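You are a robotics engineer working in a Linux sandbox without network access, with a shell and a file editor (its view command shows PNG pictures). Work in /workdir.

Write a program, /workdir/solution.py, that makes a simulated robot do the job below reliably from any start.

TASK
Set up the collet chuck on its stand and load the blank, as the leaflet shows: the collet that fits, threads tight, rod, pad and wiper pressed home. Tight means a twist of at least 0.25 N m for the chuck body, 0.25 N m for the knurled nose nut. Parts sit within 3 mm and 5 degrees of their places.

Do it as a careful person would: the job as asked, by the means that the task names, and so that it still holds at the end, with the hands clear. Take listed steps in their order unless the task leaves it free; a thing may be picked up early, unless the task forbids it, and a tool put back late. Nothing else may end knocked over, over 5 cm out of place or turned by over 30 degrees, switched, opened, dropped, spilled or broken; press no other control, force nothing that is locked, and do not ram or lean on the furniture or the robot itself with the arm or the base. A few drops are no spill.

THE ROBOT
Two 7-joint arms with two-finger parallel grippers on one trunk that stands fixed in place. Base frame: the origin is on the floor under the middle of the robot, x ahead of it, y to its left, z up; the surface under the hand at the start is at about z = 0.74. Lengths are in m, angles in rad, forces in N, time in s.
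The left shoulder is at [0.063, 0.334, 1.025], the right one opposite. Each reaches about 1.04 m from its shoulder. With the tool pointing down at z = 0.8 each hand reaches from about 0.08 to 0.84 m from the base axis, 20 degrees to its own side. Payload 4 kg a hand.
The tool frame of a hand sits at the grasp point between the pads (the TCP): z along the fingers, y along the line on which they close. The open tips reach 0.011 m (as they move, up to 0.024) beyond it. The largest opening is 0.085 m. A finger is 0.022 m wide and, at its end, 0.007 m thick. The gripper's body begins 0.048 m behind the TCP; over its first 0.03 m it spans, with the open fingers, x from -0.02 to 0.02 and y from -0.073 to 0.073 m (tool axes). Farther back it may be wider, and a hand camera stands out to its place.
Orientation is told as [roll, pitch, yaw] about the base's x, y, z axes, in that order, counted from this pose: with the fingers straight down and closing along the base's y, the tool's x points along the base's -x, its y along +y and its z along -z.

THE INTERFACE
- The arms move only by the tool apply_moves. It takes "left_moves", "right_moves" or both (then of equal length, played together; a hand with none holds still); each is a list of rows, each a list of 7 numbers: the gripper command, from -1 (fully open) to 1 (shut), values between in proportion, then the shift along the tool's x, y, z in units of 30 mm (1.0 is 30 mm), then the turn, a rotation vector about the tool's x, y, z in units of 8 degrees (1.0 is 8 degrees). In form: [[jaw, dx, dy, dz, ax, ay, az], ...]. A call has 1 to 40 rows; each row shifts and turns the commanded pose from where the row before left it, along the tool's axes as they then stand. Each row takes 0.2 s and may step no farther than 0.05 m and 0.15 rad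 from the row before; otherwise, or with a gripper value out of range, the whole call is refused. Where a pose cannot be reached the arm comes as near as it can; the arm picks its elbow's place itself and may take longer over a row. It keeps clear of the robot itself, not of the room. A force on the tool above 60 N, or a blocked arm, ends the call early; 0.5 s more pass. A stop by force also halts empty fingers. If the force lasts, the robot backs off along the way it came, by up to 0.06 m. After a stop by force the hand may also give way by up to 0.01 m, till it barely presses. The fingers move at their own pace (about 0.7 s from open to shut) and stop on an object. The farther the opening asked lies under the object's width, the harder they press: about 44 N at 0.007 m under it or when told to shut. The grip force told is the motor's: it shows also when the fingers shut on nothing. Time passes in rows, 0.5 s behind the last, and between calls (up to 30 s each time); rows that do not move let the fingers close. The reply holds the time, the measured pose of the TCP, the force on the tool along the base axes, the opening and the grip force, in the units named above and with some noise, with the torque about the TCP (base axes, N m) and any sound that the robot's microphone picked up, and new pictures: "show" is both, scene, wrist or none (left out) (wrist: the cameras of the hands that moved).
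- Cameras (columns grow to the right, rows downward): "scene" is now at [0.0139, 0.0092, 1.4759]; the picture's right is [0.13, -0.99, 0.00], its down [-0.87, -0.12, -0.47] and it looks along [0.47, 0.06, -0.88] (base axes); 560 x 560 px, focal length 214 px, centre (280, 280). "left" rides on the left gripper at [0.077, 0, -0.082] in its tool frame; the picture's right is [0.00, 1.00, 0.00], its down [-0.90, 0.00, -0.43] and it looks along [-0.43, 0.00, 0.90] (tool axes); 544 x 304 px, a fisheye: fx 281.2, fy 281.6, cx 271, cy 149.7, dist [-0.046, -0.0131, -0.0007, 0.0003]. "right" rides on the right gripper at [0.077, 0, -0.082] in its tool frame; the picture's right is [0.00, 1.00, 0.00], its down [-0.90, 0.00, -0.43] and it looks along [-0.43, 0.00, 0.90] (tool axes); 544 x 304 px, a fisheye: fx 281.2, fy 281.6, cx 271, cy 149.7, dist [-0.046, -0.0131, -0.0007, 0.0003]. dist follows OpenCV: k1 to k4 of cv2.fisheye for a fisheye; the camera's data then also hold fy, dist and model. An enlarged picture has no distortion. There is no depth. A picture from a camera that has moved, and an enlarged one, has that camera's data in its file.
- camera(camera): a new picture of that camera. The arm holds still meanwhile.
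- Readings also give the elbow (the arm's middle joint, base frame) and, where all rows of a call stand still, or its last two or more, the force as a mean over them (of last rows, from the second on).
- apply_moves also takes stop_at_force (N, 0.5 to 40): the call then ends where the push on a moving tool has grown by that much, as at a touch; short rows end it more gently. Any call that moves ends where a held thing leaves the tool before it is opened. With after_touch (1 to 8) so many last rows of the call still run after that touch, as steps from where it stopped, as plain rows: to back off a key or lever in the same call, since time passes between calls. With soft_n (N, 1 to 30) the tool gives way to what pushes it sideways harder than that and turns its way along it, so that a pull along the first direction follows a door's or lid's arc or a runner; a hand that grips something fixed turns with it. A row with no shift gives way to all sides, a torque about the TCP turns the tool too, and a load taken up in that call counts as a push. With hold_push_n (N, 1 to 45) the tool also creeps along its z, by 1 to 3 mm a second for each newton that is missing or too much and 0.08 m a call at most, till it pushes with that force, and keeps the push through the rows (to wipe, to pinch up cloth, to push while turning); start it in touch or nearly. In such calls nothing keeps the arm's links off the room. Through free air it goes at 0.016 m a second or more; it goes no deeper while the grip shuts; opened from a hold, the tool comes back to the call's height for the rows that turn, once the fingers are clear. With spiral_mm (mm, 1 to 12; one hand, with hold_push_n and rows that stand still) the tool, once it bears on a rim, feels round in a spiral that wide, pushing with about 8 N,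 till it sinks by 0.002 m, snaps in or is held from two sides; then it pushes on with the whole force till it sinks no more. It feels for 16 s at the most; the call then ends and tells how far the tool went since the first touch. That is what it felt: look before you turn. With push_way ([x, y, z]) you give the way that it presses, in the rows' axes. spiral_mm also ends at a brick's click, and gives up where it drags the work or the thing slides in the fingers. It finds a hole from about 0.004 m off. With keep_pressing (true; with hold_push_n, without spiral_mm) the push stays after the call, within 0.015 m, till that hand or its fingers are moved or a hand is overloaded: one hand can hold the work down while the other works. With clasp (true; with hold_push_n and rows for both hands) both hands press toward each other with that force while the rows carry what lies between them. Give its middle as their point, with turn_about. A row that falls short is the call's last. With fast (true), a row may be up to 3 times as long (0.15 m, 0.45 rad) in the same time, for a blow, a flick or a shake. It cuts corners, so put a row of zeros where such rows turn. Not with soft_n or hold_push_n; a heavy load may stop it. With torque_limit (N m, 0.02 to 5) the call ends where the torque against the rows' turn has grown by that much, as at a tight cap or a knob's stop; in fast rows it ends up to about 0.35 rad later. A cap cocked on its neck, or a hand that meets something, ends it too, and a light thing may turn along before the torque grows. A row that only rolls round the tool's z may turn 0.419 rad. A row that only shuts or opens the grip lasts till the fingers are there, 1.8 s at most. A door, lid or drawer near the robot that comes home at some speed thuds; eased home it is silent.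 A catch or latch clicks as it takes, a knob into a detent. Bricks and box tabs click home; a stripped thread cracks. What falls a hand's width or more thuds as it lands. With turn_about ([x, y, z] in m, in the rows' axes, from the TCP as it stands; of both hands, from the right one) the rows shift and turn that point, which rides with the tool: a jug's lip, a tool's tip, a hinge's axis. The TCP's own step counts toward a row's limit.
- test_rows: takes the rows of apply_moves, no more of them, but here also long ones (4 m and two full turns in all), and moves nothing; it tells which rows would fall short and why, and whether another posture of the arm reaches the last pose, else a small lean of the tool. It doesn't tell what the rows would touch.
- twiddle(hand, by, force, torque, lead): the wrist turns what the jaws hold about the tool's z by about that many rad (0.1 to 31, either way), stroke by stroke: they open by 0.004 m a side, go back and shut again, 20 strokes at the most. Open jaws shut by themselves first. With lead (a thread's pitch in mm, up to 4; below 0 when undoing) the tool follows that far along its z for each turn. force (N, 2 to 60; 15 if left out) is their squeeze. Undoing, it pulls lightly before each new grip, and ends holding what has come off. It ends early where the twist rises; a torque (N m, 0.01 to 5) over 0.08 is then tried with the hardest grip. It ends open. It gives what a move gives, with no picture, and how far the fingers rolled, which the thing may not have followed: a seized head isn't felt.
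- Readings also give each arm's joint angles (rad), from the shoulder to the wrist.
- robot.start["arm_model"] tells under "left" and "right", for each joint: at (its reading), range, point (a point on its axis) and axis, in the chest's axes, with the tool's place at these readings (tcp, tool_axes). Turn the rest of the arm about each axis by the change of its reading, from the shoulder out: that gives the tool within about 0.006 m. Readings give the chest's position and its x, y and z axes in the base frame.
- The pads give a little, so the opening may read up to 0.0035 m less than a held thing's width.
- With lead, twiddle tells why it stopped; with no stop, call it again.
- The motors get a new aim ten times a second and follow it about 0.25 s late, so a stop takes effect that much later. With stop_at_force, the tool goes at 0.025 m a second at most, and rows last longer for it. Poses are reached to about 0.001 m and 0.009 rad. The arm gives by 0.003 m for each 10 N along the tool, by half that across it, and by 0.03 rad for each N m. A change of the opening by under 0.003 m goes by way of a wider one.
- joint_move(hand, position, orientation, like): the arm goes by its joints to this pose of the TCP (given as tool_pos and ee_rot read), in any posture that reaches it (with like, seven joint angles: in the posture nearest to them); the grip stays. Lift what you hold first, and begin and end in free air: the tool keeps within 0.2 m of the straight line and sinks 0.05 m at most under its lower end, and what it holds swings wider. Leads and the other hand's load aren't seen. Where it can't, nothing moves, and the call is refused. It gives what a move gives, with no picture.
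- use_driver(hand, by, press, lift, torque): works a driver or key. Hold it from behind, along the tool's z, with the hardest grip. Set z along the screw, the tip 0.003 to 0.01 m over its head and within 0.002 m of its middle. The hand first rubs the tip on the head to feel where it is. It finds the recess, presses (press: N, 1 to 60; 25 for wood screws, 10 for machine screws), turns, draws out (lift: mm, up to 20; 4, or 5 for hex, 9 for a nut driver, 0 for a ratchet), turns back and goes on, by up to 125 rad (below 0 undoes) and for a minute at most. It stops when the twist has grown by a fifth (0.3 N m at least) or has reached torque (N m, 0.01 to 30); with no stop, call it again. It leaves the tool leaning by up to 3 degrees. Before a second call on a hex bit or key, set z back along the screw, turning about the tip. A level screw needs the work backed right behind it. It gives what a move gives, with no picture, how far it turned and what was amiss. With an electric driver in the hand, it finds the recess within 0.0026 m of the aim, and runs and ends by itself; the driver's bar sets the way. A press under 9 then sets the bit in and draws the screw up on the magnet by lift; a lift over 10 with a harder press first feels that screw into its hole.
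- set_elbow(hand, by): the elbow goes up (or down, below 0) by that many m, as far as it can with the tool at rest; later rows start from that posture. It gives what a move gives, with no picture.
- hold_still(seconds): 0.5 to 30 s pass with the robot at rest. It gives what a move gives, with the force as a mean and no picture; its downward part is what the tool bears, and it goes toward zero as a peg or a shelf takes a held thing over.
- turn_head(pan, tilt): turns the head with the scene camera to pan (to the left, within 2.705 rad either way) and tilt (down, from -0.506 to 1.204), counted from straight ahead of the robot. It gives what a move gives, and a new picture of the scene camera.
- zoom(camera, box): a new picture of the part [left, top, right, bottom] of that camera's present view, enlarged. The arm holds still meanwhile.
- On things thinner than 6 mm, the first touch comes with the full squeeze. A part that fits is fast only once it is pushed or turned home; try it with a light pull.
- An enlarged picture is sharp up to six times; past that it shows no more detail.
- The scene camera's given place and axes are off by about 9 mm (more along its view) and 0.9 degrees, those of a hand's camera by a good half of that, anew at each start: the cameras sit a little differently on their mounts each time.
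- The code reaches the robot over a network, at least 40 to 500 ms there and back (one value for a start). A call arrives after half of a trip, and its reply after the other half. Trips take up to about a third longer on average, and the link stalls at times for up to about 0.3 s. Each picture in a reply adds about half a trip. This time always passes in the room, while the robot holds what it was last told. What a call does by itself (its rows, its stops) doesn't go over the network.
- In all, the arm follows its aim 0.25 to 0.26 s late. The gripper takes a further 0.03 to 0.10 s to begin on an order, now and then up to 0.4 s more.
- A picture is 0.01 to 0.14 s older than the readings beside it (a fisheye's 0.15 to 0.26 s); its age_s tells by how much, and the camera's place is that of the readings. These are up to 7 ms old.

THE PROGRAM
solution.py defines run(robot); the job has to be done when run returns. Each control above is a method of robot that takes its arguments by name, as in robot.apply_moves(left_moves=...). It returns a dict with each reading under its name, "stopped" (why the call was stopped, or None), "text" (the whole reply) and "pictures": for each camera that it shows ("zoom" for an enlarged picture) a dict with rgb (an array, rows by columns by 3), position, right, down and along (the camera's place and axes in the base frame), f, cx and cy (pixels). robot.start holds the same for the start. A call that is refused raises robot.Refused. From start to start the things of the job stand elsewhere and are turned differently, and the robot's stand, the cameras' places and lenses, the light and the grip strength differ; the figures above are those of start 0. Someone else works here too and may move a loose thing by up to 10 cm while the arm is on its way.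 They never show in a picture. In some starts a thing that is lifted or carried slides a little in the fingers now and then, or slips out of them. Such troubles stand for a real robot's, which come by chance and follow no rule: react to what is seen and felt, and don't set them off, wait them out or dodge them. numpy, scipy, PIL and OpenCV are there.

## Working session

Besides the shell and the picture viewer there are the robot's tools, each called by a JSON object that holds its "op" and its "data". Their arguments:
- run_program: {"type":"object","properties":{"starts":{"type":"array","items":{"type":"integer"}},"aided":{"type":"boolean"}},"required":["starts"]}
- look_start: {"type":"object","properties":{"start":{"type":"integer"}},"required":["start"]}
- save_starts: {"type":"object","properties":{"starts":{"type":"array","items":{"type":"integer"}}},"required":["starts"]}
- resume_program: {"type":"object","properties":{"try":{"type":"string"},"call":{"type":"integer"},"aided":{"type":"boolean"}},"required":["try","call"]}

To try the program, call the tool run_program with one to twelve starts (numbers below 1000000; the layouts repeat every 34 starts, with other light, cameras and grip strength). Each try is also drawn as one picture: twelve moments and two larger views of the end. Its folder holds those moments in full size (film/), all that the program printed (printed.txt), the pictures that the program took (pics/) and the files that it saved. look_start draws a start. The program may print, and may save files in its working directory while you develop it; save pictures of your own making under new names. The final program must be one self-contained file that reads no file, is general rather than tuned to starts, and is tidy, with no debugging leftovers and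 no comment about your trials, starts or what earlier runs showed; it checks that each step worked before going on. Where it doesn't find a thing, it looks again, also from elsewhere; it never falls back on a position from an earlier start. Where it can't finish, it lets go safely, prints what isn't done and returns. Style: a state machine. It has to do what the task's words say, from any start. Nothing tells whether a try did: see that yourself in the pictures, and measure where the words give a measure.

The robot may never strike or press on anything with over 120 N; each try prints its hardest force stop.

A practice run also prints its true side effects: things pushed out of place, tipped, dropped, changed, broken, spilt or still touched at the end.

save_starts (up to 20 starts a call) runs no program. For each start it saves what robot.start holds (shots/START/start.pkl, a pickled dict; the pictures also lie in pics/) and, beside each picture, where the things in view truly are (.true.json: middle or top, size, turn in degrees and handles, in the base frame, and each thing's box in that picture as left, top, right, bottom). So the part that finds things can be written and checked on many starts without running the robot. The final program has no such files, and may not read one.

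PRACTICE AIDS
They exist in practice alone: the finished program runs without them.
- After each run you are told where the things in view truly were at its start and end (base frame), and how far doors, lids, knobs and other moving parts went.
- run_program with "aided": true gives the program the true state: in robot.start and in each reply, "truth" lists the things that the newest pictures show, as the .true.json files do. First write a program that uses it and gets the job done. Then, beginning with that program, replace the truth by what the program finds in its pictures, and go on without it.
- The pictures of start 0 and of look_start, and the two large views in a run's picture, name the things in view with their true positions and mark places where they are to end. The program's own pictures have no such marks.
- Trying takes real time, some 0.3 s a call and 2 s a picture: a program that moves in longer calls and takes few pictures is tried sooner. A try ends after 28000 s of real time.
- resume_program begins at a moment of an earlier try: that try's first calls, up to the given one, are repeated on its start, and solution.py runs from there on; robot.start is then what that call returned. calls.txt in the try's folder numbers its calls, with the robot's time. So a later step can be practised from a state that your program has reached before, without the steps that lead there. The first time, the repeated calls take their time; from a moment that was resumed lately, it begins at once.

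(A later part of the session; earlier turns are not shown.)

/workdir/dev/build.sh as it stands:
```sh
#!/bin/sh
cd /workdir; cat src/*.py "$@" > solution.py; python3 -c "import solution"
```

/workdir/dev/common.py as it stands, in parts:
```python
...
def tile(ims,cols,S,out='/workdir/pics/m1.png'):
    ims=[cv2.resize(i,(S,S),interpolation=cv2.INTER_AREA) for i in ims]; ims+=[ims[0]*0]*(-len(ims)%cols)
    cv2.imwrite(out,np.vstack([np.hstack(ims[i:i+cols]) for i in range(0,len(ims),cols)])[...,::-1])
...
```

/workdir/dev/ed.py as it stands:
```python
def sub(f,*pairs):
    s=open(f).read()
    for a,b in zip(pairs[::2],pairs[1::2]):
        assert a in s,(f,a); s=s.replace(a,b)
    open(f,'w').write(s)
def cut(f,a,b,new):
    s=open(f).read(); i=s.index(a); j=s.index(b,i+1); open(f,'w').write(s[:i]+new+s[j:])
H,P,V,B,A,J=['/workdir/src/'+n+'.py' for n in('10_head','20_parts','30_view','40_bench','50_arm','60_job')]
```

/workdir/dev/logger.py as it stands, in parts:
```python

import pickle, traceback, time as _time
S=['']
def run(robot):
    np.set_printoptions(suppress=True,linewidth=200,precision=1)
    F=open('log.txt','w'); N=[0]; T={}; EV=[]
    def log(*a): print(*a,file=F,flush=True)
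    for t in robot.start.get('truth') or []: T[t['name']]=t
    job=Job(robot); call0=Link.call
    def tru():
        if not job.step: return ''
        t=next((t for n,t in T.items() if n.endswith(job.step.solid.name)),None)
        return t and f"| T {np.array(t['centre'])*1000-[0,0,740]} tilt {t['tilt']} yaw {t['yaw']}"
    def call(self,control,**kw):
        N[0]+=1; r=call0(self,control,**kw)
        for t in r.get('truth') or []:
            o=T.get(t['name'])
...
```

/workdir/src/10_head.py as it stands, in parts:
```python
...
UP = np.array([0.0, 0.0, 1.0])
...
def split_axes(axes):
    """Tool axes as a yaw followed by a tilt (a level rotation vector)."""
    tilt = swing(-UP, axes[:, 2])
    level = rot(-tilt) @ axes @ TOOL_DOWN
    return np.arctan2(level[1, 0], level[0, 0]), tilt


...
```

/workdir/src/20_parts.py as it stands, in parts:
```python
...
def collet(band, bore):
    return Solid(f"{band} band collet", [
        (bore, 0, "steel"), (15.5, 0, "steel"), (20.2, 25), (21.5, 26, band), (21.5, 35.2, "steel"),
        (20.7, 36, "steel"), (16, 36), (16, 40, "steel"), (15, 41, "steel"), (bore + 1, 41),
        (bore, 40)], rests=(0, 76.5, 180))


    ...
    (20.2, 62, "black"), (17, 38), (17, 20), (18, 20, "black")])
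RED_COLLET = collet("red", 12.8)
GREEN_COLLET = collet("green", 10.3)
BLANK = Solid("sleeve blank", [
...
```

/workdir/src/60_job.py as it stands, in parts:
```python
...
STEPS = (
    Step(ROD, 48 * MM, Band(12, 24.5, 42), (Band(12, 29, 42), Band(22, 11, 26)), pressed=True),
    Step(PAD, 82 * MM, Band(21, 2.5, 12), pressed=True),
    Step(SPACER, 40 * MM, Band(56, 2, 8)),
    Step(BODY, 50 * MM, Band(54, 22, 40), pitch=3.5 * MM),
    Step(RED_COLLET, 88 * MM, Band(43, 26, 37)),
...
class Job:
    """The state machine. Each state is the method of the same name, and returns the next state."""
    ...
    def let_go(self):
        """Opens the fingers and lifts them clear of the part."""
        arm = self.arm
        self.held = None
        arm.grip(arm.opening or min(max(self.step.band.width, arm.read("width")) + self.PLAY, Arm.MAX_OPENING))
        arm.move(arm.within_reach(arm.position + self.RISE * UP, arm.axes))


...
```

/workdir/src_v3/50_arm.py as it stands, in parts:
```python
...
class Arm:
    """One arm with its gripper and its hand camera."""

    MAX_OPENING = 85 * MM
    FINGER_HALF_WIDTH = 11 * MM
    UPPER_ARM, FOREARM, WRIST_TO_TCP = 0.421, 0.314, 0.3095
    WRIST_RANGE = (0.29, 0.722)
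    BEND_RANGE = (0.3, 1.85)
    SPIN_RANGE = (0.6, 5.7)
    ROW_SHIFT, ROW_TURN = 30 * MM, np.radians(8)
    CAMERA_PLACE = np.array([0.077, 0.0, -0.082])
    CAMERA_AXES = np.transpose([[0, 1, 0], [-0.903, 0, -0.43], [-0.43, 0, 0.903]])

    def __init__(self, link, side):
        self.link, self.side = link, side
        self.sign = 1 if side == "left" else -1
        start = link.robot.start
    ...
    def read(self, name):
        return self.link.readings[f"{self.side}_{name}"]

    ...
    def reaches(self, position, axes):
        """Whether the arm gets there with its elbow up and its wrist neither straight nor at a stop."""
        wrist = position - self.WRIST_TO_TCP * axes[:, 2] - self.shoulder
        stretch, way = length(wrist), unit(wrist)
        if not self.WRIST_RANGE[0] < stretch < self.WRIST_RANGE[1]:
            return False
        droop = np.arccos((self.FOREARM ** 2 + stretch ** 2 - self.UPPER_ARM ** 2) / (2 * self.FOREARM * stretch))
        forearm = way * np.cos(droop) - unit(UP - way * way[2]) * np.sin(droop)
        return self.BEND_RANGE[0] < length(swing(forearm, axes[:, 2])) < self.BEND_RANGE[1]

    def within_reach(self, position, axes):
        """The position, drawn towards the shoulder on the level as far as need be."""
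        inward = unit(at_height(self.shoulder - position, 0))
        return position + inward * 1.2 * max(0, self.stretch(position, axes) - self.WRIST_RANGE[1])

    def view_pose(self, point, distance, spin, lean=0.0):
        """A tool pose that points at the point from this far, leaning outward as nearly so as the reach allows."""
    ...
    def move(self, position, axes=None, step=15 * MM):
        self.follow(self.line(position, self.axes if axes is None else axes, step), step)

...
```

```bash
cd /workdir && cat > /tmp/e2.py <<'EOF'
exec(open('/workdir/dev/ed.py').read())
sub(A,'''    WRIST_RANGE = (0.29, 0.722)
''','''    WRIST_RANGE = (0.29, 0.722)
    TRUNK_ROOM = 0.16  # how far ahead of the shoulders the wrist stays
''','''        """Whether the arm gets there with its elbow up and its wrist neither straight nor at a stop."""''',
'''        """Whether the arm gets there with its elbow up, its wrist clear of the trunk, bent, and not at a stop."""''',
'''        if not self.WRIST_RANGE[0] < stretch < self.WRIST_RANGE[1]:
            return False''','''        if wrist[0] < self.TRUNK_ROOM or not self.WRIST_RANGE[0] < stretch < self.WRIST_RANGE[1]:
            return False''')
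sub(J,'''        """Opens the fingers and lifts them clear of the part."""''','''        """Opens the fingers and lifts them clear of the part, righting the hand if it cannot rise as it leans."""''',
'''        arm.move(arm.within_reach(arm.position + self.RISE * UP, arm.axes))
''','''        above = arm.position + self.RISE * UP
        try:
            arm.move(arm.within_reach(above, arm.axes))
        except Trouble:
            arm.move(*arm.view_pose(above, 0, arm.spin))
''')
sub(P,'RED_COLLET = collet("red", 12.8)\n','RED_COLLET = collet("red", 12.8)  # the one whose bore takes the blank\n')
EOF
python3 /tmp/e2.py && cat > dev/stuck.py <<'EOF'


def run(robot):
    job=Job(robot); job.step=STEPS[0]; a=job.arm; a.opening=.028
    print(a.shoulder,a.position,a.reaches(a.position,a.axes))
    job.let_go()
    print(a.position,split_axes(a.axes),job.link.readings['text'][:400])
EOF
python3 - <<'EOF'
s=open('/workdir/dev/stuck.py').read()
s=s.replace("    job=Job(robot);","""    import pickle
    print(list(robot.start))
    if 'arm_model' not in robot.start: return
    robot.start['pictures']={c:robot.camera(camera=c)['pictures'][c] for c in ('left','right')}
    job=Job(robot);""")
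open('/workdir/dev/stuck.py','w').write(s)
EOF
dev/build.sh dev/stuck.py && sed -n 85,90p runs/022_start51/calls.txt | cut -c1-150
```

```text
85 200.2 s apply_moves
86 200.4 s zoom
87 201.7 s apply_moves
88 202.7 s apply_moves
89 203.7 s apply_moves
90 204.7 s apply_moves
```

{"op": "resume_program", "data": {"try": "022_start51", "call": 87, "aided": true}}

```text
start 51: the program ran to its end; ended at 207 s after 5 calls; force stops 0; side effects: none; picture: runs/023_start51/film.png
truly, at the start (base frame, m): blue spacer ring middle [0.443, -0.004, 0.745], turned -67.0 degrees; red band collet middle [0.58, -0.041, 0.761], turned 34.0 degrees; slim sleeve blank middle [0.638, -0.126, 0.775], turned 62.0 degrees; bronze thrust ring middle [0.561, 0.488, 0.744], turned 168.0 degrees; stop rod middle [0.725, 0.18, 0.762], turned -142.0 degrees; brass stop pad middle [0.638, 0.17, 0.747], turned 85.0 degrees; chuck body middle [0.619, 0.373, 0.771], turned 53.0 degrees; knurled nose nut middle [0.561, -0.214, 0.758], turned -21.0 degrees; orange wiper ring middle [0.707, -0.21, 0.747], turned -15.0 degrees; stop rod holder middle [0.56, 0.23, 0.749], turned -90.0 degrees; green band collet middle [0.56, -0.11, 0.761], turned -90.0 degrees
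truly, at the end (base frame, m): blue spacer ring middle [0.443, -0.004, 0.745], turned -67.0 degrees; red band collet middle [0.58, -0.041, 0.761], turned 34.0 degrees; slim sleeve blank middle [0.638, -0.126, 0.775], turned 62.0 degrees; bronze thrust ring middle [0.561, 0.488, 0.744], turned 168.0 degrees; stop rod middle [0.355, -0.12, 0.75], turned -65.0 degrees; brass stop pad middle [0.638, 0.173, 0.747], turned 79.0 degrees; chuck body middle [0.619, 0.373, 0.771], turned 53.0 degrees; knurled nose nut middle [0.561, -0.214, 0.758], turned -21.0 degrees; orange wiper ring middle [0.707, -0.21, 0.747], turned -15.0 degrees; green band collet middle [0.56, -0.11, 0.761], turned -90.0 degrees; stop rod holder middle [0.56, 0.23, 0.749], turned -90.0 degrees
['stopped', 'text', 'time', 'left_tool_pos', 'left_ee_rot', 'left_contact_force', 'left_moment', 'left_width', 'left_finger_force', 'left_joint angles', 'left_elbow', 'left hand out of reach, approached as far as the arm can', 'right_tool_pos', 'right_ee_rot', 'right_contact_force', 'right_moment', 'right_width', 'right_finger_force', 'right_joint angles', 'right_elbow', "left joints allow a turn about the tool's z of", 'chest position', 'chest axes', 'head pan, tilt', 'truth', 'pictures', 'arm_model']
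[0.0632 0.3258 1.0249] [ 0.3321 -0.1359  0.7874] False
[ 0.332  -0.1348  0.839 ] (np.float64(-2.555), array([ 0., -0.,  0.])) time: 206.8
left_tool_pos: [0.332, -0.1348, 0.839]
left_ee_rot: [0.0, 0.0, -2.555]
left_contact_force: [0.4, 0.8, 0.0]
left_moment: [-0.02, 0.01, -0.01]
left_width: 0.028
left_finger_force: 0.0
left_joint angles: [0.459, 1.206, -1.384, 1.431, 1.18, 1.449, -2.417]
left_elbow: [0.4178, 0.1677, 1.1772]
right_tool_pos: [0.3338, -0.5794, 1.0426]
right_ee_rot: [0.0, 0.002, 1.649]
right_contact_force: [0
```

```bash
cd /workdir && dev/build.sh && cat dev/t9.py && nproc && (for d in 0 1 5 7; do OMP_NUM_THREADS=1 timeout 550 python3 dev/t9.py $d 25 > /tmp/t9_$d.txt 2>&1 & done; wait; tail -n 8 /tmp/t9_*.txt | cut -c1-250)
```

```text
exec(open('/workdir/dev/common.py').read())
from multiprocessing import Pool
from collections import Counter
cv2.setNumThreads(1)
class R:
    class Refused(Exception): pass
def setup(n):
    try: return pickle.load(open(f'/tmp/bench{n}.pkl','rb'))
    except Exception: pass
    EV=events(f'011_start{n}') if n!=4 else events('008_start4')
    T=EV[-1]['truth']; T0={}
    for e in EV[:14]: T0.update(e['truth'])
    b=Bench(); b.stand=true_pose(T0,'stand'); b.find_wall([view_of(e) for e in EV[:8]])
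    d=dict(stand=b.stand.foot,wall=b.wall,loose={BY[k].name:np.array(t['centre']) for k,t in T0.items() if k in BY})
    pickle.dump(d,open(f'/tmp/bench{n}.pkl','wb')); return d
def job_of(n,k):
    d=setup(n); r=R(); r.start=pickle.load(open(f'/workdir/shots/{n}/start.pkl','rb')); j=Job(r); b=j.bench
    b.stand=Pose.upright(d['stand']); b.wall=d['wall']; b.loose={SOL[s]:Pose.upright(p) for s,p in d['loose'].items()}
    for a in j.arms: a.stand=b.stand
    for s in STEPS[:k]: b.seats[s.solid]=s.seat; b.loose.pop(s.solid,None)
    j.step=STEPS[k]; return j
def case(a):
    n,k,seed=a; rng=np.random.default_rng(a); j=job_of(n,k); b=j.bench; so=j.step.solid; home=b.loose.pop(so).foot
    while 1:
        p=home+(b.stand.foot-home)*min(1,rng.uniform(0,1.3))+rng.normal(0,.04,3)
        tilt=rng.choice(so.rests,p=[.2,.8] if len(so.rests)==2 else [.3,.35,.35]); ps=so.resting(p,tilt); pose=ps[rng.integers(len(ps))]
        if KDTree(b.obstacles()[:,:2]).query(pose.place(so.shell)[:,:2])[0].min()>.001 and apart(p,b.stand.foot)>.065 and so.has_room(pose,b.around(p,b.stand)): break
    b.loose[so]=pose; path=[]; p0=pose
    try:
        for it in range(5):
            g=j.plan_grasp(); j.arm=g.arm; pos=j.step.grip_position(g.part,g.axes,g.band); j.held=g.part.into(pos,g.axes); del b.loose[so]
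            j.link.readings=dict(j.link.readings); j.link.readings[g.arm.side+'_tool_pos']=pos
            path.append(f"{'e' if by_the_ends(j.held) else 's' if g.band is not j.step.band else 'g'}{(g.opening-g.band.width)*1000:.0f}")
            if j.held_straight() and j.assembles(g.arm): return so.name,round(np.degrees(tilt)),'ok',path,a,so.middle(p0)-b.stand.foot
            b.loose[so]=so.righted(j.held.out_of(*j.plan_spot())); j.held=None
        return so.name,round(np.degrees(tilt)),'loop',path,a,so.middle(p0)-b.stand.foot
    except Trouble as t: return so.name,round(np.degrees(tilt)),str(t)[:14],path,a,so.middle(p0)-b.stand.foot
if __name__=='__main__':
    L=[1,2,3,5,6,7,8,9,10,11,12]
    for n in L: setup(n)
    ks=[int(c) for c in sys.argv[1]]
    with Pool(2) as p: out=p.map(case,[(n,k,s) for n in L for k in ks for s in range(int(sys.argv[2]))],1)
    for k,v in sorted(Counter((o[0],o[1],o[2],len(o[3])) for o in out).items()): print(*k,':',v,end=' | ')
    print()
    for o in out:
        if o[2]!='ok': print(*o[:-1],o[-1][:2]*1000)
2
==> /tmp/t9_0.txt <==

==> /tmp/t9_1.txt <==

==> /tmp/t9_5.txt <==

==> /tmp/t9_7.txt <==
```

```bash
cd /workdir && pgrep -fa dev/t9.py | grep -v pgrep; OMP_NUM_THREADS=1 timeout 560 python3 dev/t9.py 0157 3 2>&1 | cut -c1-900
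```

```text
brass stop pad 0 ok 1 : 10 | brass stop pad 0 ok 2 : 1 | brass stop pad 90 no hand gets a 0 : 1 | brass stop pad 90 ok 2 : 8 | brass stop pad 90 ok 3 : 3 | brass stop pad 180 ok 3 : 9 | brass stop pad 180 ok 4 : 1 | knurled nose nut 0 ok 1 : 4 | knurled nose nut 90 ok 2 : 13 | knurled nose nut 90 ok 3 : 2 | knurled nose nut 180 ok 3 : 14 | sleeve blank 0 ok 1 : 8 | sleeve blank 0 ok 2 : 1 | sleeve blank 90 ok 2 : 23 | sleeve blank 90 ok 3 : 1 | stop rod 0 ok 1 : 6 | stop rod 103 ok 2 : 7 | stop rod 103 ok 3 : 20 | 
brass stop pad 90 no hand gets a [] (9, 1, 2) [ 47.44 -54.33]
```

```bash
cd /workdir && dev/build.sh && wc -l solution.py && (python3 -m pyflakes solution.py 2>&1 | head); awk 'length>120{print FNR": "length}' solution.py; grep -n -i -E "truth|open\(|pickle|trial|start [0-9]|TODO|debug" solution.py | grep -v "trial" ; md5sum solution.py
```

```text
1656 solution.py
python3.13: No module named pyflakes
40a66f71d0e0ca0c9b090fe93e4d13e4  solution.py
```

{"op": "run_program", "data": {"starts": [22,23,24,25,26,27,28,29,30,31,32,33]}}

```text
start 22: the program ran to its end; ended at 839 s after 366 calls; force stops 0; side effects: none; picture: runs/024_start22/film.png
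truly, at the start (base frame, m): blue spacer ring middle [0.474, 0.176, 0.745], turned -109.0 degrees; red band collet middle [0.69, 0.19, 0.761], turned -3.0 degrees; slim sleeve blank middle [0.671, -0.051, 0.775], turned 72.0 degrees; bronze thrust ring middle [0.611, 0.201, 0.744], turned -162.0 degrees; stop rod middle [0.525, 0.416, 0.762], turned 167.0 degrees; brass stop pad middle [0.726, 0.134, 0.747], turned -74.0 degrees; chuck body middle [0.604, 0.548, 0.771], turned 100.0 degrees; knurled nose nut middle [0.678, -0.154, 0.758], turned -70.0 degrees; orange wiper ring middle [0.752, -0.008, 0.747], turned 62.0 degrees; stop rod holder middle [0.61, 0.28, 0.749], turned -90.0 degrees
truly, at the end (base frame, m): blue spacer ring middle [0.645, 0.11, 0.785], turned -109.0 degrees; red band collet middle [0.645, 0.11, 0.848], turned -13.0 degrees; slim sleeve blank middle [0.645, 0.11, 0.871], turned 85.0 degrees; bronze thrust ring middle [0.645, 0.11, 0.868], turned -170.0 degrees; stop rod middle [0.645, 0.11, 0.81], turned 132.0 degrees; chuck body middle [0.645, 0.11, 0.821], turned 49.0 degrees; knurled nose nut middle [0.645, 0.11, 0.861], turned -46.0 degrees; orange wiper ring middle [0.645, 0.11, 0.881], turned 59.0 degrees
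The chuck is set up and the blank is loaded.

start 23: the program ran to its end; ended at 780 s after 323 calls; force stops 0; side effects: none; picture: runs/024_start23/film.png
truly, at the start (base frame, m): blue spacer ring middle [0.707, 0.212, 0.745], turned -87.0 degrees; red band collet middle [0.69, -0.183, 0.761], turned 2.0 degrees; slim sleeve blank middle [0.561, -0.145, 0.775], turned -147.0 degrees; bronze thrust ring middle [0.676, 0.328, 0.744], turned 173.0 degrees; stop rod middle [0.773, 0.459, 0.762], turned -157.0 degrees; brass stop pad middle [0.534, 0.114, 0.747], turned -50.0 degrees; chuck body middle [0.516, 0.455, 0.771], turned 66.0 degrees; knurled nose nut middle [0.616, 0.021, 0.758], turned 102.0 degrees; orange wiper ring middle [0.466, -0.002, 0.747], turned -7.0 degrees; stop rod holder middle [0.61, 0.28, 0.749], turned -90.0 degrees
truly, at the end (base frame, m): blue spacer ring middle [0.645, 0.11, 0.785], turned -97.0 degrees; red band collet middle [0.645, 0.11, 0.848], turned 49.0 degrees; slim sleeve blank middle [0.645, 0.11, 0.871], turned -125.0 degrees; bronze thrust ring middle [0.645, 0.11, 0.868], turned 158.0 degrees; stop rod middle [0.645, 0.11, 0.81], turned 176.0 degrees; brass stop pad middle [0.645, 0.11, 0.829], turned -46.0 degrees; chuck body middle [0.645, 0.11, 0.821], turned 23.0 degrees; knurled nose nut middle [0.645, 0.11, 0.861], turned 94.0 degrees; orange wiper ring middle [0.645, 0.11, 0.881], turned 11.0 degrees
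The chuck is set up and the blank is loaded.

start 24: the program ran to its end; ended at 741 s after 326 calls; force stops 0; side effects: none; picture: runs/024_start24/film.png
truly, at the start (base frame, m): blue spacer ring middle [0.684, 0.377, 0.745], turned -106.0 degrees; red band collet middle [0.425, -0.239, 0.761], turned -1.0 degrees; slim sleeve blank middle [0.517, -0.005, 0.775], turned 26.0 degrees; bronze thrust ring middle [0.415, 0.055, 0.744], turned 170.0 degrees; stop rod middle [0.574, -0.026, 0.762], turned 152.0 degrees; brass stop pad middle [0.459, 0.119, 0.747], turned 95.0 degrees; chuck body middle [0.59, 0.5, 0.771], turned 104.0 degrees; knurled nose nut middle [0.687, -0.158, 0.758], turned -157.0 degrees; orange wiper ring middle [0.673, 0.166, 0.747], turned -84.0 degrees; stop rod holder middle [0.56, 0.23, 0.749], turned -90.0 degrees; green band collet middle [0.56, -0.11, 0.761], turned -90.0 degrees
truly, at the end (base frame, m): blue spacer ring middle [0.595, 0.059, 0.785], turned -137.0 degrees; red band collet middle [0.595, 0.059, 0.848], turned 24.0 degrees; slim sleeve blank middle [0.595, 0.059, 0.871], turned 26.0 degrees; bronze thrust ring middle [0.595, 0.059, 0.868], turned 161.0 degrees; stop rod middle [0.595, 0.06, 0.81], turned 160.0 degrees; brass stop pad middle [0.595, 0.06, 0.829], turned 96.0 degrees; chuck body middle [0.595, 0.06, 0.821], turned 52.0 degrees; knurled nose nut middle [0.595, 0.06, 0.861], turned -156.0 degrees; orange wiper ring middle [0.595, 0.06, 0.881], turned -96.0 degrees
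The chuck is set up and the blank is loaded.

start 25: the program ran to its end; ended at 1208 s after 514 calls; force stops 0; side effects: none; picture: runs/024_start25/film.png
truly, at the start (base frame, m): blue spacer ring middle [0.564, 0.599, 0.745], turned -40.0 degrees; red band collet middle [0.635, 0.013, 0.761], turned -96.0 degrees; slim sleeve blank middle [0.748, 0.122, 0.775], turned -100.0 degrees; bronze thrust ring middle [0.515, 0.379, 0.744], turned -112.0 degrees; stop rod middle [0.576, 0.138, 0.762], turned 116.0 degrees; brass stop pad middle [0.567, 0.2, 0.747], turned -9.0 degrees; chuck body middle [0.669, 0.453, 0.771], turned 16.0 degrees; knurled nose nut middle [0.692, -0.281, 0.758], turned -176.0 degrees; orange wiper ring middle [0.718, -0.191, 0.747], turned 61.0 degrees; stop rod holder middle [0.61, 0.28, 0.749], turned -90.0 degrees; green band collet middle [0.61, -0.06, 0.761], turned -90.0 degrees
truly, at the end (base frame, m): blue spacer ring middle [0.645, 0.11, 0.785], turned -89.0 degrees; red band collet middle [0.645, 0.11, 0.848], turned -89.0 degrees; slim sleeve blank middle [0.645, 0.11, 0.871], turned -99.0 degrees; bronze thrust ring middle [0.646, 0.11, 0.868], turned -136.0 degrees; stop rod middle [0.645, 0.11, 0.81], turned 125.0 degrees; brass stop pad middle [0.645, 0.11, 0.829], turned -134.0 degrees; chuck body middle [0.645, 0.11, 0.821], turned -65.0 degrees; knurled nose nut middle [0.645, 0.11, 0.861], turned -133.0 degrees; orange wiper ring middle [0.645, 0.11, 0.881], turned 102.0 degrees
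INSPECT: the brass stop pad has left the fingers
ALIGN: the left hand did not arrive: stopped in row 36 (left hand): the held thing left the tool; the commanded pose is now the measured one
ALIGN: the left hand did not arrive: stopped in row 8 (left hand): the held thing left the tool; the commanded pose is now the measured one
The chuck is set up and the blank is loaded.

start 26: the program ran to its end; ended at 1619 s after 670 calls; force stops 0; side effects: ck wiper on the floor; picture: runs/024_start26/film.png
truly, at the start (base frame, m): blue spacer ring middle [0.612, 0.39, 0.745], turned 19.0 degrees; red band collet middle [0.677, -0.118, 0.761], turned -78.0 degrees; slim sleeve blank middle [0.722, -0.277, 0.775], turned 8.0 degrees; bronze thrust ring middle [0.513, 0.348, 0.744], turned 117.0 degrees; stop rod middle [0.575, 0.095, 0.762], turned 101.0 degrees; brass stop pad middle [0.612, 0.253, 0.747], turned 150.0 degrees; chuck body middle [0.821, 0.282, 0.771], turned -179.0 degrees; knurled nose nut middle [0.68, 0.095, 0.758], turned 114.0 degrees; orange wiper ring middle [0.572, -0.352, 0.747], turned 64.0 degrees; green band collet middle [0.61, -0.16, 0.761], turned -90.0 degrees; stop rod holder middle [0.61, 0.18, 0.749], turned -90.0 degrees
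truly, at the end (base frame, m): blue spacer ring middle [0.645, 0.01, 0.785], turned -16.0 degrees; red band collet middle [0.645, 0.011, 0.848], turned -67.0 degrees; slim sleeve blank middle [0.645, 0.011, 0.871], turned 33.0 degrees; bronze thrust ring middle [0.644, 0.011, 0.868], turned 88.0 degrees; stop rod middle [0.645, 0.01, 0.81], turned 97.0 degrees; brass stop pad middle [0.645, 0.01, 0.829], turned 179.0 degrees; chuck body middle [0.645, 0.01, 0.821], turned 147.0 degrees; knurled nose nut middle [0.645, 0.01, 0.861], turned 89.0 degrees; orange wiper ring middle [0.307, -5.137, 0.021], turned -103.0 degrees; green band collet middle [0.61, -0.16, 0.761], turned -90.0 degrees
ALIGN: the left hand did not arrive: stopped in row 8 (left hand): the held thing left the tool; the commanded pose is now the measured one
INSERT: the brass stop pad does not go down
INSERT: the brass stop pad does not go down
INSERT: the brass stop pad does not go down
PICK: the brass stop pad is not where it was
PICK: the right hand did not arrive: it fell short
ALIGN: the right hand did not arrive: stopped in row 40 (right hand): the held thing left the tool; the commanded pose is now the measured one
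SEARCH: the right hand did not arrive: it fell short
RECOVER: the right hand did not arrive: it fell short
RECOVER: the right hand did not arrive: it fell short
RECOVER: the right hand did not arrive: it fell short
RECOVER: the right hand did not arrive: it fell short
RECOVER: the right hand did not arrive: it fell short
RECOVER: the right hand did not arrive: it fell short
RECOVER: the right hand did not arrive: it fell short
WITHDRAW: the right hand did not arrive: it fell short
Not done: orange wiper ring.

start 27: the program ran to its end; ended at 790 s after 337 calls; force stops 0; side effects: none; picture: runs/024_start27/film.png
truly, at the start (base frame, m): blue spacer ring middle [0.491, -0.014, 0.745], turned 74.0 degrees; red band collet middle [0.474, -0.195, 0.761], turned 124.0 degrees; slim sleeve blank middle [0.578, -0.216, 0.775], turned 37.0 degrees; bronze thrust ring middle [0.675, 0.107, 0.744], turned 49.0 degrees; stop rod middle [0.677, 0.015, 0.762], turned -12.0 degrees; brass stop pad middle [0.447, 0.279, 0.747], turned -30.0 degrees; chuck body middle [0.514, 0.266, 0.771], turned -3.0 degrees; knurled nose nut middle [0.525, 0.091, 0.758], turned -28.0 degrees; orange wiper ring middle [0.654, -0.202, 0.747], turned -156.0 degrees; green band collet middle [0.56, -0.16, 0.761], turned -90.0 degrees; stop rod holder middle [0.56, 0.18, 0.749], turned -90.0 degrees
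truly, at the end (base frame, m): blue spacer ring middle [0.596, 0.01, 0.785], turned 82.0 degrees; red band collet middle [0.595, 0.01, 0.848], turned 139.0 degrees; slim sleeve blank middle [0.595, 0.01, 0.871], turned 57.0 degrees; bronze thrust ring middle [0.595, 0.01, 0.868], turned 38.0 degrees; stop rod middle [0.595, 0.01, 0.81], turned -16.0 degrees; brass stop pad middle [0.595, 0.01, 0.829], turned -53.0 degrees; chuck body middle [0.595, 0.01, 0.821], turned -34.0 degrees; knurled nose nut middle [0.595, 0.01, 0.861], turned -50.0 degrees; orange wiper ring middle [0.595, 0.01, 0.881], turned -122.0 degrees
PICK: the orange wiper ring is not where it was
The chuck is set up and the blank is loaded.

start 28: the program ran to its end; ended at 854 s after 345 calls; force stops 0; side effects: none; picture: runs/024_start28/film.png
truly, at the start (base frame, m): blue spacer ring middle [0.442, 0.189, 0.745], turned 85.0 degrees; red band collet middle [0.554, -0.04, 0.761], turned 22.0 degrees; slim sleeve blank middle [0.674, -0.265, 0.775], turned -121.0 degrees; bronze thrust ring middle [0.774, 0.252, 0.744], turned 116.0 degrees; stop rod middle [0.642, 0.036, 0.762], turned -178.0 degrees; brass stop pad middle [0.527, 0.128, 0.747], turned -25.0 degrees; chuck body middle [0.717, 0.072, 0.771], turned 30.0 degrees; knurled nose nut middle [0.807, -0.332, 0.758], turned -3.0 degrees; orange wiper ring middle [0.545, -0.174, 0.747], turned 87.0 degrees; stop rod holder middle [0.61, 0.13, 0.749], turned -90.0 degrees; green band collet middle [0.61, -0.21, 0.761], turned -90.0 degrees
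truly, at the end (base frame, m): blue spacer ring middle [0.645, -0.04, 0.785], turned 58.0 degrees; red band collet middle [0.644, -0.04, 0.848], turned 18.0 degrees; slim sleeve blank middle [0.644, -0.04, 0.871], turned -101.0 degrees; bronze thrust ring middle [0.644, -0.039, 0.868], turned 69.0 degrees; stop rod middle [0.645, -0.04, 0.81], turned 176.0 degrees; brass stop pad middle [0.645, -0.04, 0.829], turned -43.0 degrees; chuck body middle [0.645, -0.04, 0.821], turned 7.0 degrees; knurled nose nut middle [0.645, -0.04, 0.861], turned 7.0 degrees; orange wiper ring middle [0.645, -0.04, 0.881], turned 96.0 degrees
The chuck is set up and the blank is loaded.

start 29: the program ran to its end; ended at 1065 s after 444 calls; force stops 0; side effects: none; picture: runs/024_start29/film.png
truly, at the start (base frame, m): blue spacer ring middle [0.479, 0.182, 0.745], turned -32.0 degrees; red band collet middle [0.556, -0.013, 0.761], turned 5.0 degrees; slim sleeve blank middle [0.546, -0.338, 0.775], turned -47.0 degrees; bronze thrust ring middle [0.674, 0.104, 0.744], turned 49.0 degrees; stop rod middle [0.577, 0.406, 0.762], turned 42.0 degrees; brass stop pad middle [0.721, 0.232, 0.747], turned 5.0 degrees; chuck body middle [0.518, 0.326, 0.771], turned -179.0 degrees; knurled nose nut middle [0.641, -0.023, 0.758], turned -29.0 degrees; orange wiper ring middle [0.725, -0.188, 0.747], turned -90.0 degrees; green band collet middle [0.56, -0.11, 0.761], turned -90.0 degrees; stop rod holder middle [0.56, 0.23, 0.749], turned -90.0 degrees
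truly, at the end (base frame, m): blue spacer ring middle [0.596, 0.06, 0.785], turned -39.0 degrees; red band collet middle [0.594, 0.061, 0.848], turned -85.0 degrees; slim sleeve blank middle [0.594, 0.061, 0.871], turned -13.0 degrees; bronze thrust ring middle [0.594, 0.061, 0.868], turned 40.0 degrees; stop rod middle [0.595, 0.06, 0.81], turned 7.0 degrees; brass stop pad middle [0.595, 0.06, 0.829], turned -19.0 degrees; chuck body middle [0.595, 0.06, 0.821], turned 147.0 degrees; knurled nose nut middle [0.595, 0.06, 0.861], turned -41.0 degrees; orange wiper ring middle [0.595, 0.06, 0.881], turned -67.0 degrees
ALIGN: the left hand did not arrive: stopped in row 8 (left hand): the held thing left the tool; the commanded pose is now the measured one
INSPECT: the left hand did not arrive: stopped in row 3 (left hand): the held thing left the tool; the commanded pose is now the measured one
INSPECT: the left hand did not arrive: stopped in row 3 (left hand): the held thing left the tool; the commanded pose is now the measured one
ALIGN: the right hand did not arrive: stopped in row 21 (right hand): the held thing left the tool; the commanded pose is now the measured one
The chuck is set up and the blank is loaded.

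start 30: the program ran to its end; ended at 757 s after 315 calls; force stops 0; side effects: none; picture: runs/024_start30/film.png
truly, at the start (base frame, m): blue spacer ring middle [0.689, 0.286, 0.745], turned -148.0 degrees; red band collet middle [0.664, -0.129, 0.761], turned -86.0 degrees; slim sleeve blank middle [0.424, 0.055, 0.775], turned 167.0 degrees; bronze thrust ring middle [0.401, 0.341, 0.744], turned 99.0 degrees; stop rod middle [0.642, 0.416, 0.762], turned 148.0 degrees; brass stop pad middle [0.507, 0.153, 0.747], turned -43.0 degrees; chuck body middle [0.438, 0.182, 0.771], turned -11.0 degrees; knurled nose nut middle [0.539, 0.014, 0.758], turned -93.0 degrees; orange wiper ring middle [0.717, 0.049, 0.747], turned -140.0 degrees; green band collet middle [0.56, -0.06, 0.761], turned -90.0 degrees; stop rod holder middle [0.56, 0.28, 0.749], turned -90.0 degrees; chuck leaflet middle [0.891, 0.103, 0.873], turned -87.0 degrees
truly, at the end (base frame, m): blue spacer ring middle [0.595, 0.11, 0.785], turned -166.0 degrees; red band collet middle [0.595, 0.11, 0.848], turned -70.0 degrees; slim sleeve blank middle [0.595, 0.11, 0.871], turned -178.0 degrees; bronze thrust ring middle [0.594, 0.11, 0.868], turned 76.0 degrees; stop rod middle [0.595, 0.11, 0.81], turned 117.0 degrees; brass stop pad middle [0.595, 0.11, 0.829], turned -43.0 degrees; chuck body middle [0.595, 0.11, 0.821], turned -21.0 degrees; knurled nose nut middle [0.595, 0.11, 0.861], turned -97.0 degrees; orange wiper ring middle [0.595, 0.11, 0.881], turned -140.0 degrees
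PICK: the red band collet is not where it was
The chuck is set up and the blank is loaded.

start 31: the program ran to its end; ended at 1128 s after 429 calls; force stops 0; side effects: none; picture: runs/024_start31/film.png
truly, at the start (base frame, m): blue spacer ring middle [0.426, 0.193, 0.745], turned 172.0 degrees; red band collet middle [0.585, -0.097, 0.761], turned -3.0 degrees; slim sleeve blank middle [0.541, -0.418, 0.775], turned -63.0 degrees; bronze thrust ring middle [0.732, 0.281, 0.744], turned 41.0 degrees; stop rod middle [0.664, 0.029, 0.762], turned -142.0 degrees; brass stop pad middle [0.52, 0.074, 0.747], turned 46.0 degrees; chuck body middle [0.509, -0.024, 0.771], turned 117.0 degrees; knurled nose nut middle [0.583, -0.294, 0.758], turned 11.0 degrees; orange wiper ring middle [0.811, -0.363, 0.747], turned -4.0 degrees; stop rod holder middle [0.61, 0.13, 0.749], turned -90.0 degrees; green band collet middle [0.61, -0.21, 0.761], turned -90.0 degrees
truly, at the end (base frame, m): blue spacer ring middle [0.646, -0.04, 0.785], turned 161.0 degrees; red band collet middle [0.645, -0.039, 0.848], turned 0.0 degrees; slim sleeve blank middle [0.645, -0.039, 0.871], turned -23.0 degrees; bronze thrust ring middle [0.645, -0.04, 0.868], turned -2.0 degrees; stop rod middle [0.645, -0.04, 0.81], turned -18.0 degrees; brass stop pad middle [0.645, -0.04, 0.829], turned 40.0 degrees; chuck body middle [0.645, -0.04, 0.821], turned 115.0 degrees; knurled nose nut middle [0.645, -0.04, 0.861], turned 16.0 degrees; orange wiper ring middle [0.645, -0.04, 0.881], turned 27.0 degrees
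ALIGN: the right hand did not arrive: stopped in row 12 (right hand): the held thing left the tool; the commanded pose is now the measured one
The chuck is set up and the blank is loaded.

start 32: the program ran to its end; ended at 865 s after 373 calls; force stops 0; side effects: none; picture: runs/024_start32/film.png
truly, at the start (base frame, m): blue spacer ring middle [0.802, 0.275, 0.745], turned 1.0 degrees; red band collet middle [0.769, -0.466, 0.761], turned 176.0 degrees; slim sleeve blank middle [0.696, -0.366, 0.775], turned 30.0 degrees; bronze thrust ring middle [0.674, 0.143, 0.744], turned 136.0 degrees; stop rod middle [0.65, -0.149, 0.762], turned -93.0 degrees; brass stop pad middle [0.558, 0.242, 0.747], turned -45.0 degrees; chuck body middle [0.642, 0.012, 0.771], turned -113.0 degrees; knurled nose nut middle [0.64, -0.222, 0.758], turned -18.0 degrees; orange wiper ring middle [0.641, -0.473, 0.747], turned -83.0 degrees; green band collet middle [0.56, -0.26, 0.761], turned -90.0 degrees; stop rod holder middle [0.56, 0.08, 0.749], turned -90.0 degrees; chuck leaflet middle [0.832, -0.096, 0.873], turned -87.0 degrees
truly, at the end (base frame, m): blue spacer ring middle [0.596, -0.09, 0.785], turned -23.0 degrees; red band collet middle [0.595, -0.09, 0.848], turned -146.0 degrees; slim sleeve blank middle [0.595, -0.09, 0.871], turned 56.0 degrees; bronze thrust ring middle [0.596, -0.09, 0.868], turned 92.0 degrees; stop rod middle [0.595, -0.09, 0.81], turned -86.0 degrees; brass stop pad middle [0.595, -0.09, 0.829], turned -73.0 degrees; chuck body middle [0.595, -0.09, 0.821], turned -131.0 degrees; knurled nose nut middle [0.595, -0.09, 0.861], turned -22.0 degrees; orange wiper ring middle [0.595, -0.09, 0.881], turned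 -44.0 degrees; tee-handle hex key middle [0.59, 0.815, 0.795], turned 0.0 degrees; key holder middle [0.59, 0.815, 0.762], turned -90.0 degrees
The chuck is set up and the blank is loaded.

start 33: the program ran to its end; ended at 847 s after 346 calls; force stops 0; side effects: none; picture: runs/024_start33/film.png
truly, at the start (base frame, m): blue spacer ring middle [0.597, 0.512, 0.745], turned -160.0 degrees; red band collet middle [0.618, -0.193, 0.761], turned -84.0 degrees; slim sleeve blank middle [0.484, -0.226, 0.775], turned 148.0 degrees; bronze thrust ring middle [0.43, 0.319, 0.744], turned -177.0 degrees; stop rod middle [0.749, 0.04, 0.762], turned 92.0 degrees; brass stop pad middle [0.713, 0.197, 0.747], turned -70.0 degrees; chuck body middle [0.572, 0.125, 0.771], turned -140.0 degrees; knurled nose nut middle [0.476, 0.039, 0.758], turned -119.0 degrees; orange wiper ring middle [0.644, -0.034, 0.747], turned -91.0 degrees; stop rod holder middle [0.61, 0.23, 0.749], turned -90.0 degrees; green band collet middle [0.61, -0.11, 0.761], turned -90.0 degrees
truly, at the end (base frame, m): blue spacer ring middle [0.645, 0.06, 0.785], turned 157.0 degrees; red band collet middle [0.645, 0.06, 0.848], turned -34.0 degrees; slim sleeve blank middle [0.646, 0.06, 0.871], turned 176.0 degrees; bronze thrust ring middle [0.645, 0.06, 0.868], turned 160.0 degrees; brass stop pad middle [0.645, 0.06, 0.829], turned -83.0 degrees; chuck body middle [0.645, 0.06, 0.821], turned -151.0 degrees; knurled nose nut middle [0.645, 0.06, 0.861], turned -124.0 degrees; orange wiper ring middle [0.645, 0.06, 0.881], turned -84.0 degrees
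The chuck is set up and the blank is loaded.
```

View /workdir/runs/024_start26/film.png

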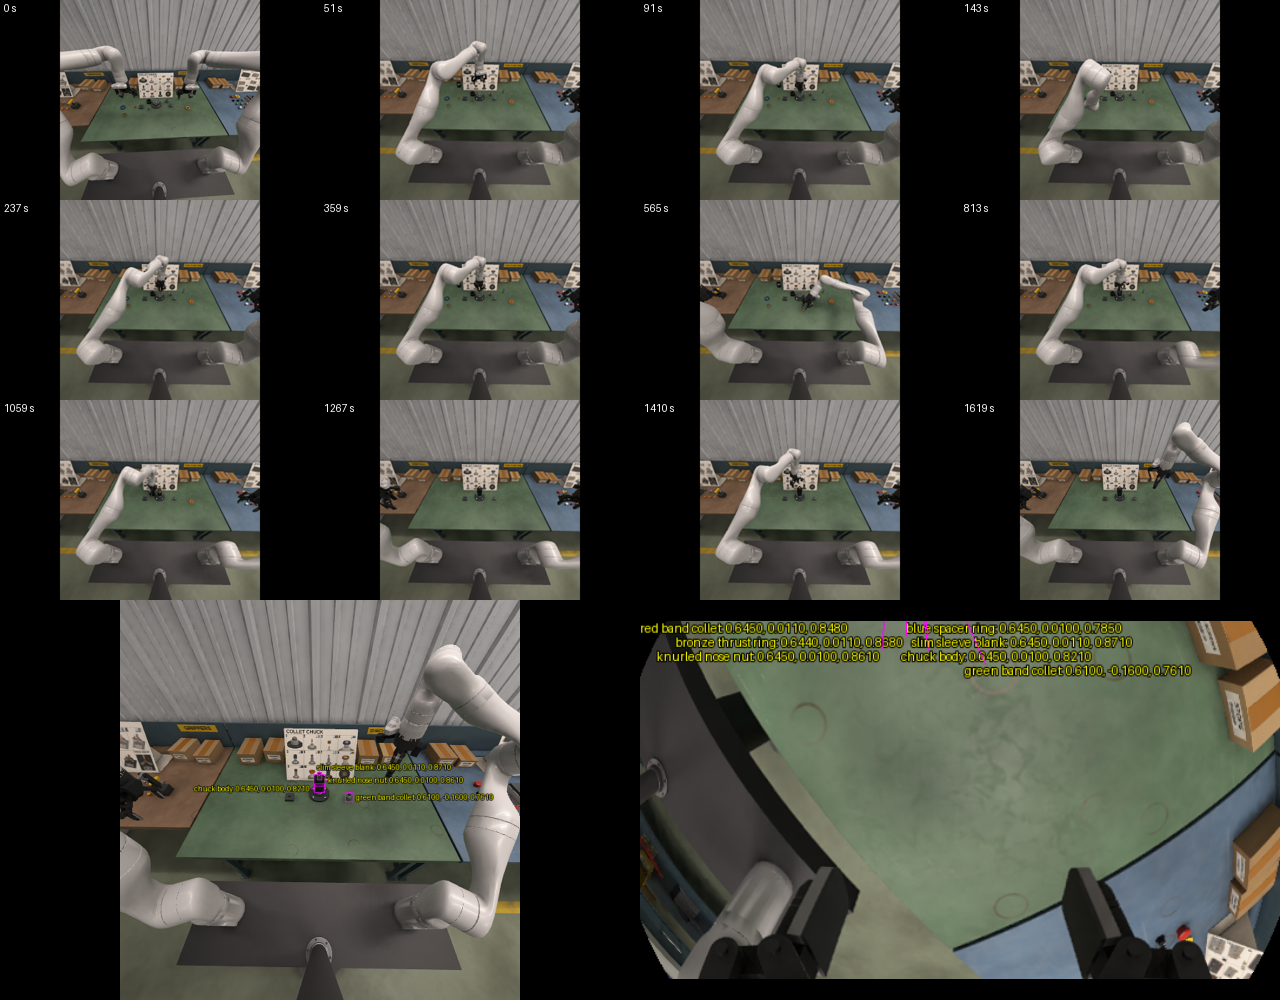

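```bash
cd /workdir && cp solution.py dev/solution_024.py && cp -r src src_v4 && ls runs/024_start26 && ls runs/024_start26/pics | wc -l && ls runs/024_start26/pics | head -8 && cat dev/pics.py && cat runs/024_start26/pics/$(ls runs/024_start26/pics | grep json | sed -n 30p) && python3 - <<'EOF'
import re
L=[l.split() for l in open('/workdir/runs/024_start26/calls.txt') if l[0].isdigit()]
print(' '.join(f"{l[0]}{l[3][0]}" for l in L))
EOF
```

```text
calls.txt
film
film.png
pics
printed.txt
solution.py
460
000_left.json
000_left.png
000_right.json
000_right.png
000_scene.json
000_scene.png
004_scene.json
004_scene.png
exec(open('/workdir/dev/common.py').read())
# usage: pics.py cols size run:calls ...
cols,S=int(sys.argv[1]),int(sys.argv[2]); ims=[]
for a in sys.argv[3:]:
    r,c=a.split(':'); rg=[[int(x) for x in (p.split('-')*2)[:2]] for p in c.split(',')]
    for e in events(r):
        if any(lo<=e['n']<=hi for lo,hi in rg):
            im=cv2.imread(e['file'])[...,::-1].copy(); cv2.putText(im,f"{r[9:]}: {e['n']} {e['state']}",(2,22),0,.8,(255,0,255),2); ims.append(im)
tile(ims,cols,S)
{"position": [0.6145, 0.1755, 0.8592], "right": [-1.0, -0.0028, -0.0037], "down": [-0.0041, 0.905, 0.4254], "along": [0.0022, 0.4254, -0.905], "f": 875.3, "cx": 264.4, "cy": 106.0, "age_s": 0.201}1j 2j 3t 4z 5z 6z 7z 8z 9z 10z 11z 12a 13z 14a 15z 16a 17z 18a 19z 20a 21a 22z 23a 24z 25a 26z 27a 28z 29a 30z 31a 32z 33a 34z 35a 36a 37a 38a 39z 40a 41z 42z 43a 44a 45a 46a 47a 48a 49a 50a 51a 52z 53a 54z 55a 56z 57a 58z 59a 60a 61a 62a 63z 64a 65a 66a 67a 68z 69a 70z 71z 72a 73z 74z 75a 76z 77a 78z 79a 80a 81a 82a 83a 84a 85a 86a 87z 88a 89a 90a 91a 92a 93z 94a 95z 96a 97z 98a 99a 100a 101a 102z 103a 104z 105z 106a 107a 108z 109a 110z 111a 112a 113z 114a 115a 116z 117a 118z 119a 120z 121z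 122a 123a 124a 125a 126a 127a 128a 129a 130z 131a 132z 133a 134a 135z 136a 137a 138a 139z 140a 141a 142a 143a 144a 145a 146z 147a 148z 149a 150z 151a 152a 153a 154a 155z 156a 157z 158z 159a 160a 161z 162a 163z 164a 165a 166z 167a 168a 169a 170z 171a 172a 173z 174a 175a 176a 177a 178a 179z 180a 181z 182a 183z 184a 185a 186a 187a 188z 189a 190a 191a 192a 193a 194z 195a 196z 197a 198a 199a 200z 201z 202a 203z 204z 205a 206z 207a 208z 209z 210a 211z 212z 213a 214z 215a 216z 217a 218a 219a 220a 221z 222a 223a 224a 225a 226a 227z 228z 229a 230z 231z 232a 233a 234z 235a 236z 237a 238a 239a 240a 241a 242z 243a 244a 245a 246a 247a 248z 249z 250a 251z 252z 253a 254z 255a 256a 257a 258a 259z 260z 261a 262z 263z 264a 265z 266a 267z 268a 269a 270a 271a 272a 273a 274z 275a 276a 277a 278a 279a 280z 281a 282z 283a 284z 285a 286a 287a 288a 289a 290z 291a 292z 293z 294a 295a 296a 297a 298a 299a 300a 301a 302a 303a 304a 305z 306a 307a 308z 309a 310z 311a 312z 313a 314a 315a 316a 317a 318a 319a 320z 321a 322z 323z 324a 325a 326a 327a 328a 329a 330a 331a 332a 333a 334a 335a 336a 337a 338z 339a 340z 341a 342z 343a 344z 345a 346a 347a 348a 349z 350a 351a 352a 353a 354a 355z 356a 357z 358a 359z 360a 361a 362a 363a 364z 365a 366z 367z 368a 369a 370a 371a 372a 373a 374a 375a 376a 377a 378a 379a 380t 381t 382t 383t 384t 385a 386a 387a 388z 389a 390a 391z 392a 393z 394a 395z 396a 397a 398a 399a 400a 401a 402a 403a 404a 405z 406a 407z 408z 409a 410a 411a 412a 413a 414a 415a 416a 417z 418a 419z 420a 421z 422a 423z 424a 425a 426a 427a 428a 429a 430a 431a 432a 433z 434a 435z 436z 437a 438a 439a 440a 441a 442a 443a 444a 445a 446a 447z 448a 449a 450a 451a 452a 453a 454a 455a 456a 457a 458a 459z 460a 461a 462z 463a 464z 465a 466z 467a 468a 469a 470a 471z 472a 473a 474z 475z 476a 477a 478a 479a 480a 481a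 482a 483a 484a 485a 486a 487a 488a 489z 490a 491z 492a 493z 494a 495z 496a 497a 498a 499a 500a 501a 502a 503a 504z 505a 506z 507z 508a 509a 510a 511a 512a 513a 514a 515a 516a 517a 518a 519a 520t 521t 522t 523t 524t 525a 526a 527a 528z 529a 530a 531z 532a 533z 534a 535z 536a 537a 538a 539a 540a 541z 542a 543a 544a 545a 546z 547a 548z 549z 550a 551z 552z 553a 554t 555z 556z 557z 558z 559z 560z 561z 562z 563a 564z 565z 566a 567z 568z 569a 570z 571z 572a 573z 574z 575a 576z 577z 578a 579z 580z 581a 582z 583z 584a 585z 586z 587a 588z 589z 590a 591z 592z 593a 594z 595z 596a 597z 598z 599a 600z 601z 602a 603z 604z 605a 606z 607z 608a 609z 610z 611a 612z 613z 614a 615z 616z 617a 618z 619z 620a 621z 622z 623a 624z 625z 626a 627z 628z 629a 630z 631z 632a 633z 634z 635a 636z 637a 638z 639a 640z 641z 642a 643z 644z 645a 646a 647a 648a 649a 650a 651a 652a 653a 654a 655a 656a 657a 658a 659a 660a 661a 662a 663a 664a 665a 666a 667a 668a 669a 670a
```

```bash
cd /workdir && cat > dev/raw.py <<'EOF'
exec(open('/workdir/dev/common.py').read())
import glob,os
cols,S=int(sys.argv[1]),int(sys.argv[2]); ims=[]
for a in sys.argv[3:]:
    r,c=a.split(':'); rg=[[int(x) for x in (p.split('-')*2)[:2]] for p in c.split(',')]
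    zs=[int(l.split()[0]) for l in open(f'/workdir/runs/{r}/calls.txt') if l.strip().endswith('zoom')]
    fs=sorted(glob.glob(f'/workdir/runs/{r}/pics/*zoom*.png'),key=lambda f:int(os.path.basename(f).split('_')[0]))
    print(len(zs),len(fs))
    for n,f in zip(zs,fs):
        if any(lo<=n<=hi for lo,hi in rg):
            im=cv2.imread(f)[...,::-1].copy(); cv2.putText(im,f"{n}",(2,42),0,1.6,(255,0,255),3); ims.append(im)
tile(ims,cols,S)
EOF
cat dev/common.py | head -40; OMP_NUM_THREADS=1 python3 dev/raw.py 8 190 024_start26:58-216
```

```text
import pickle,glob,sys,time
def load(*names):
    return ''.join(open(f).read() for f in sorted(glob.glob('/workdir/src/*.py')))
exec(load())
np.set_printoptions(suppress=True,linewidth=200,precision=2)
BY={s.name:s for s in LOOSE}; BY['slim sleeve blank']=BLANK; del BY['sleeve blank']; BY['stand']=STAND
def true_pose(T,n):
    if n=='stand': return Pose.upright(np.array(T['stop rod holder']['centre'])+[.035,-.17,0])
    return Pose.upright(T[n]['centre'])
def tile(ims,cols,S,out='/workdir/pics/m1.png'):
    ims=[cv2.resize(i,(S,S),interpolation=cv2.INTER_AREA) for i in ims]; ims+=[ims[0]*0]*(-len(ims)%cols)
    cv2.imwrite(out,np.vstack([np.hstack(ims[i:i+cols]) for i in range(0,len(ims),cols)])[...,::-1])
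def events(run):
    EV=pickle.load(open(f'/workdir/runs/{run}/ev.pkl','rb')); fs=sorted(glob.glob(f'/workdir/runs/{run}/pics/*_zoom.png'),key=lambda f:int(f.split('/')[-1].split('_')[0]))[-len(EV):]
    for e,f in zip(EV,fs): e['file']=f; e['run']=run
    return EV
def view_of(e):
    e['pic']['rgb']=cv2.imread(e['file'])[...,::-1].copy(); return View(e['pic'],e['mount'])
def draw(im,v,so,pose,others=(),col=(255,0,255)):
    for u in v.project(v.edges(so,pose,others)[0]): cv2.circle(im,tuple(np.rint(u).astype(int)),1,col,-1)
    return im
def view_of(e):
    pic=dict(e['pic']); pic['rgb']=cv2.imread(e['file'])[...,::-1].copy(); p,A=e['pose']
    scr=[] if e['cam']=='scene' else [p+np.array(list(product(*box)))*[1,side,1]@A.T for box in Arm.hull(e['width'])[:4] for side in(-1,1)]
    v=View(pic,e['mount'],scr); v.rgb=pic['rgb']; return v
def truth_of(e,name=None):
    name=name or e['part']; return next(t for n,t in e['truth'].items() if n.endswith(name))
SOL={s.name:s for s in LOOSE}; STEP={s.solid.name:s for s in STEPS}
225 225
```

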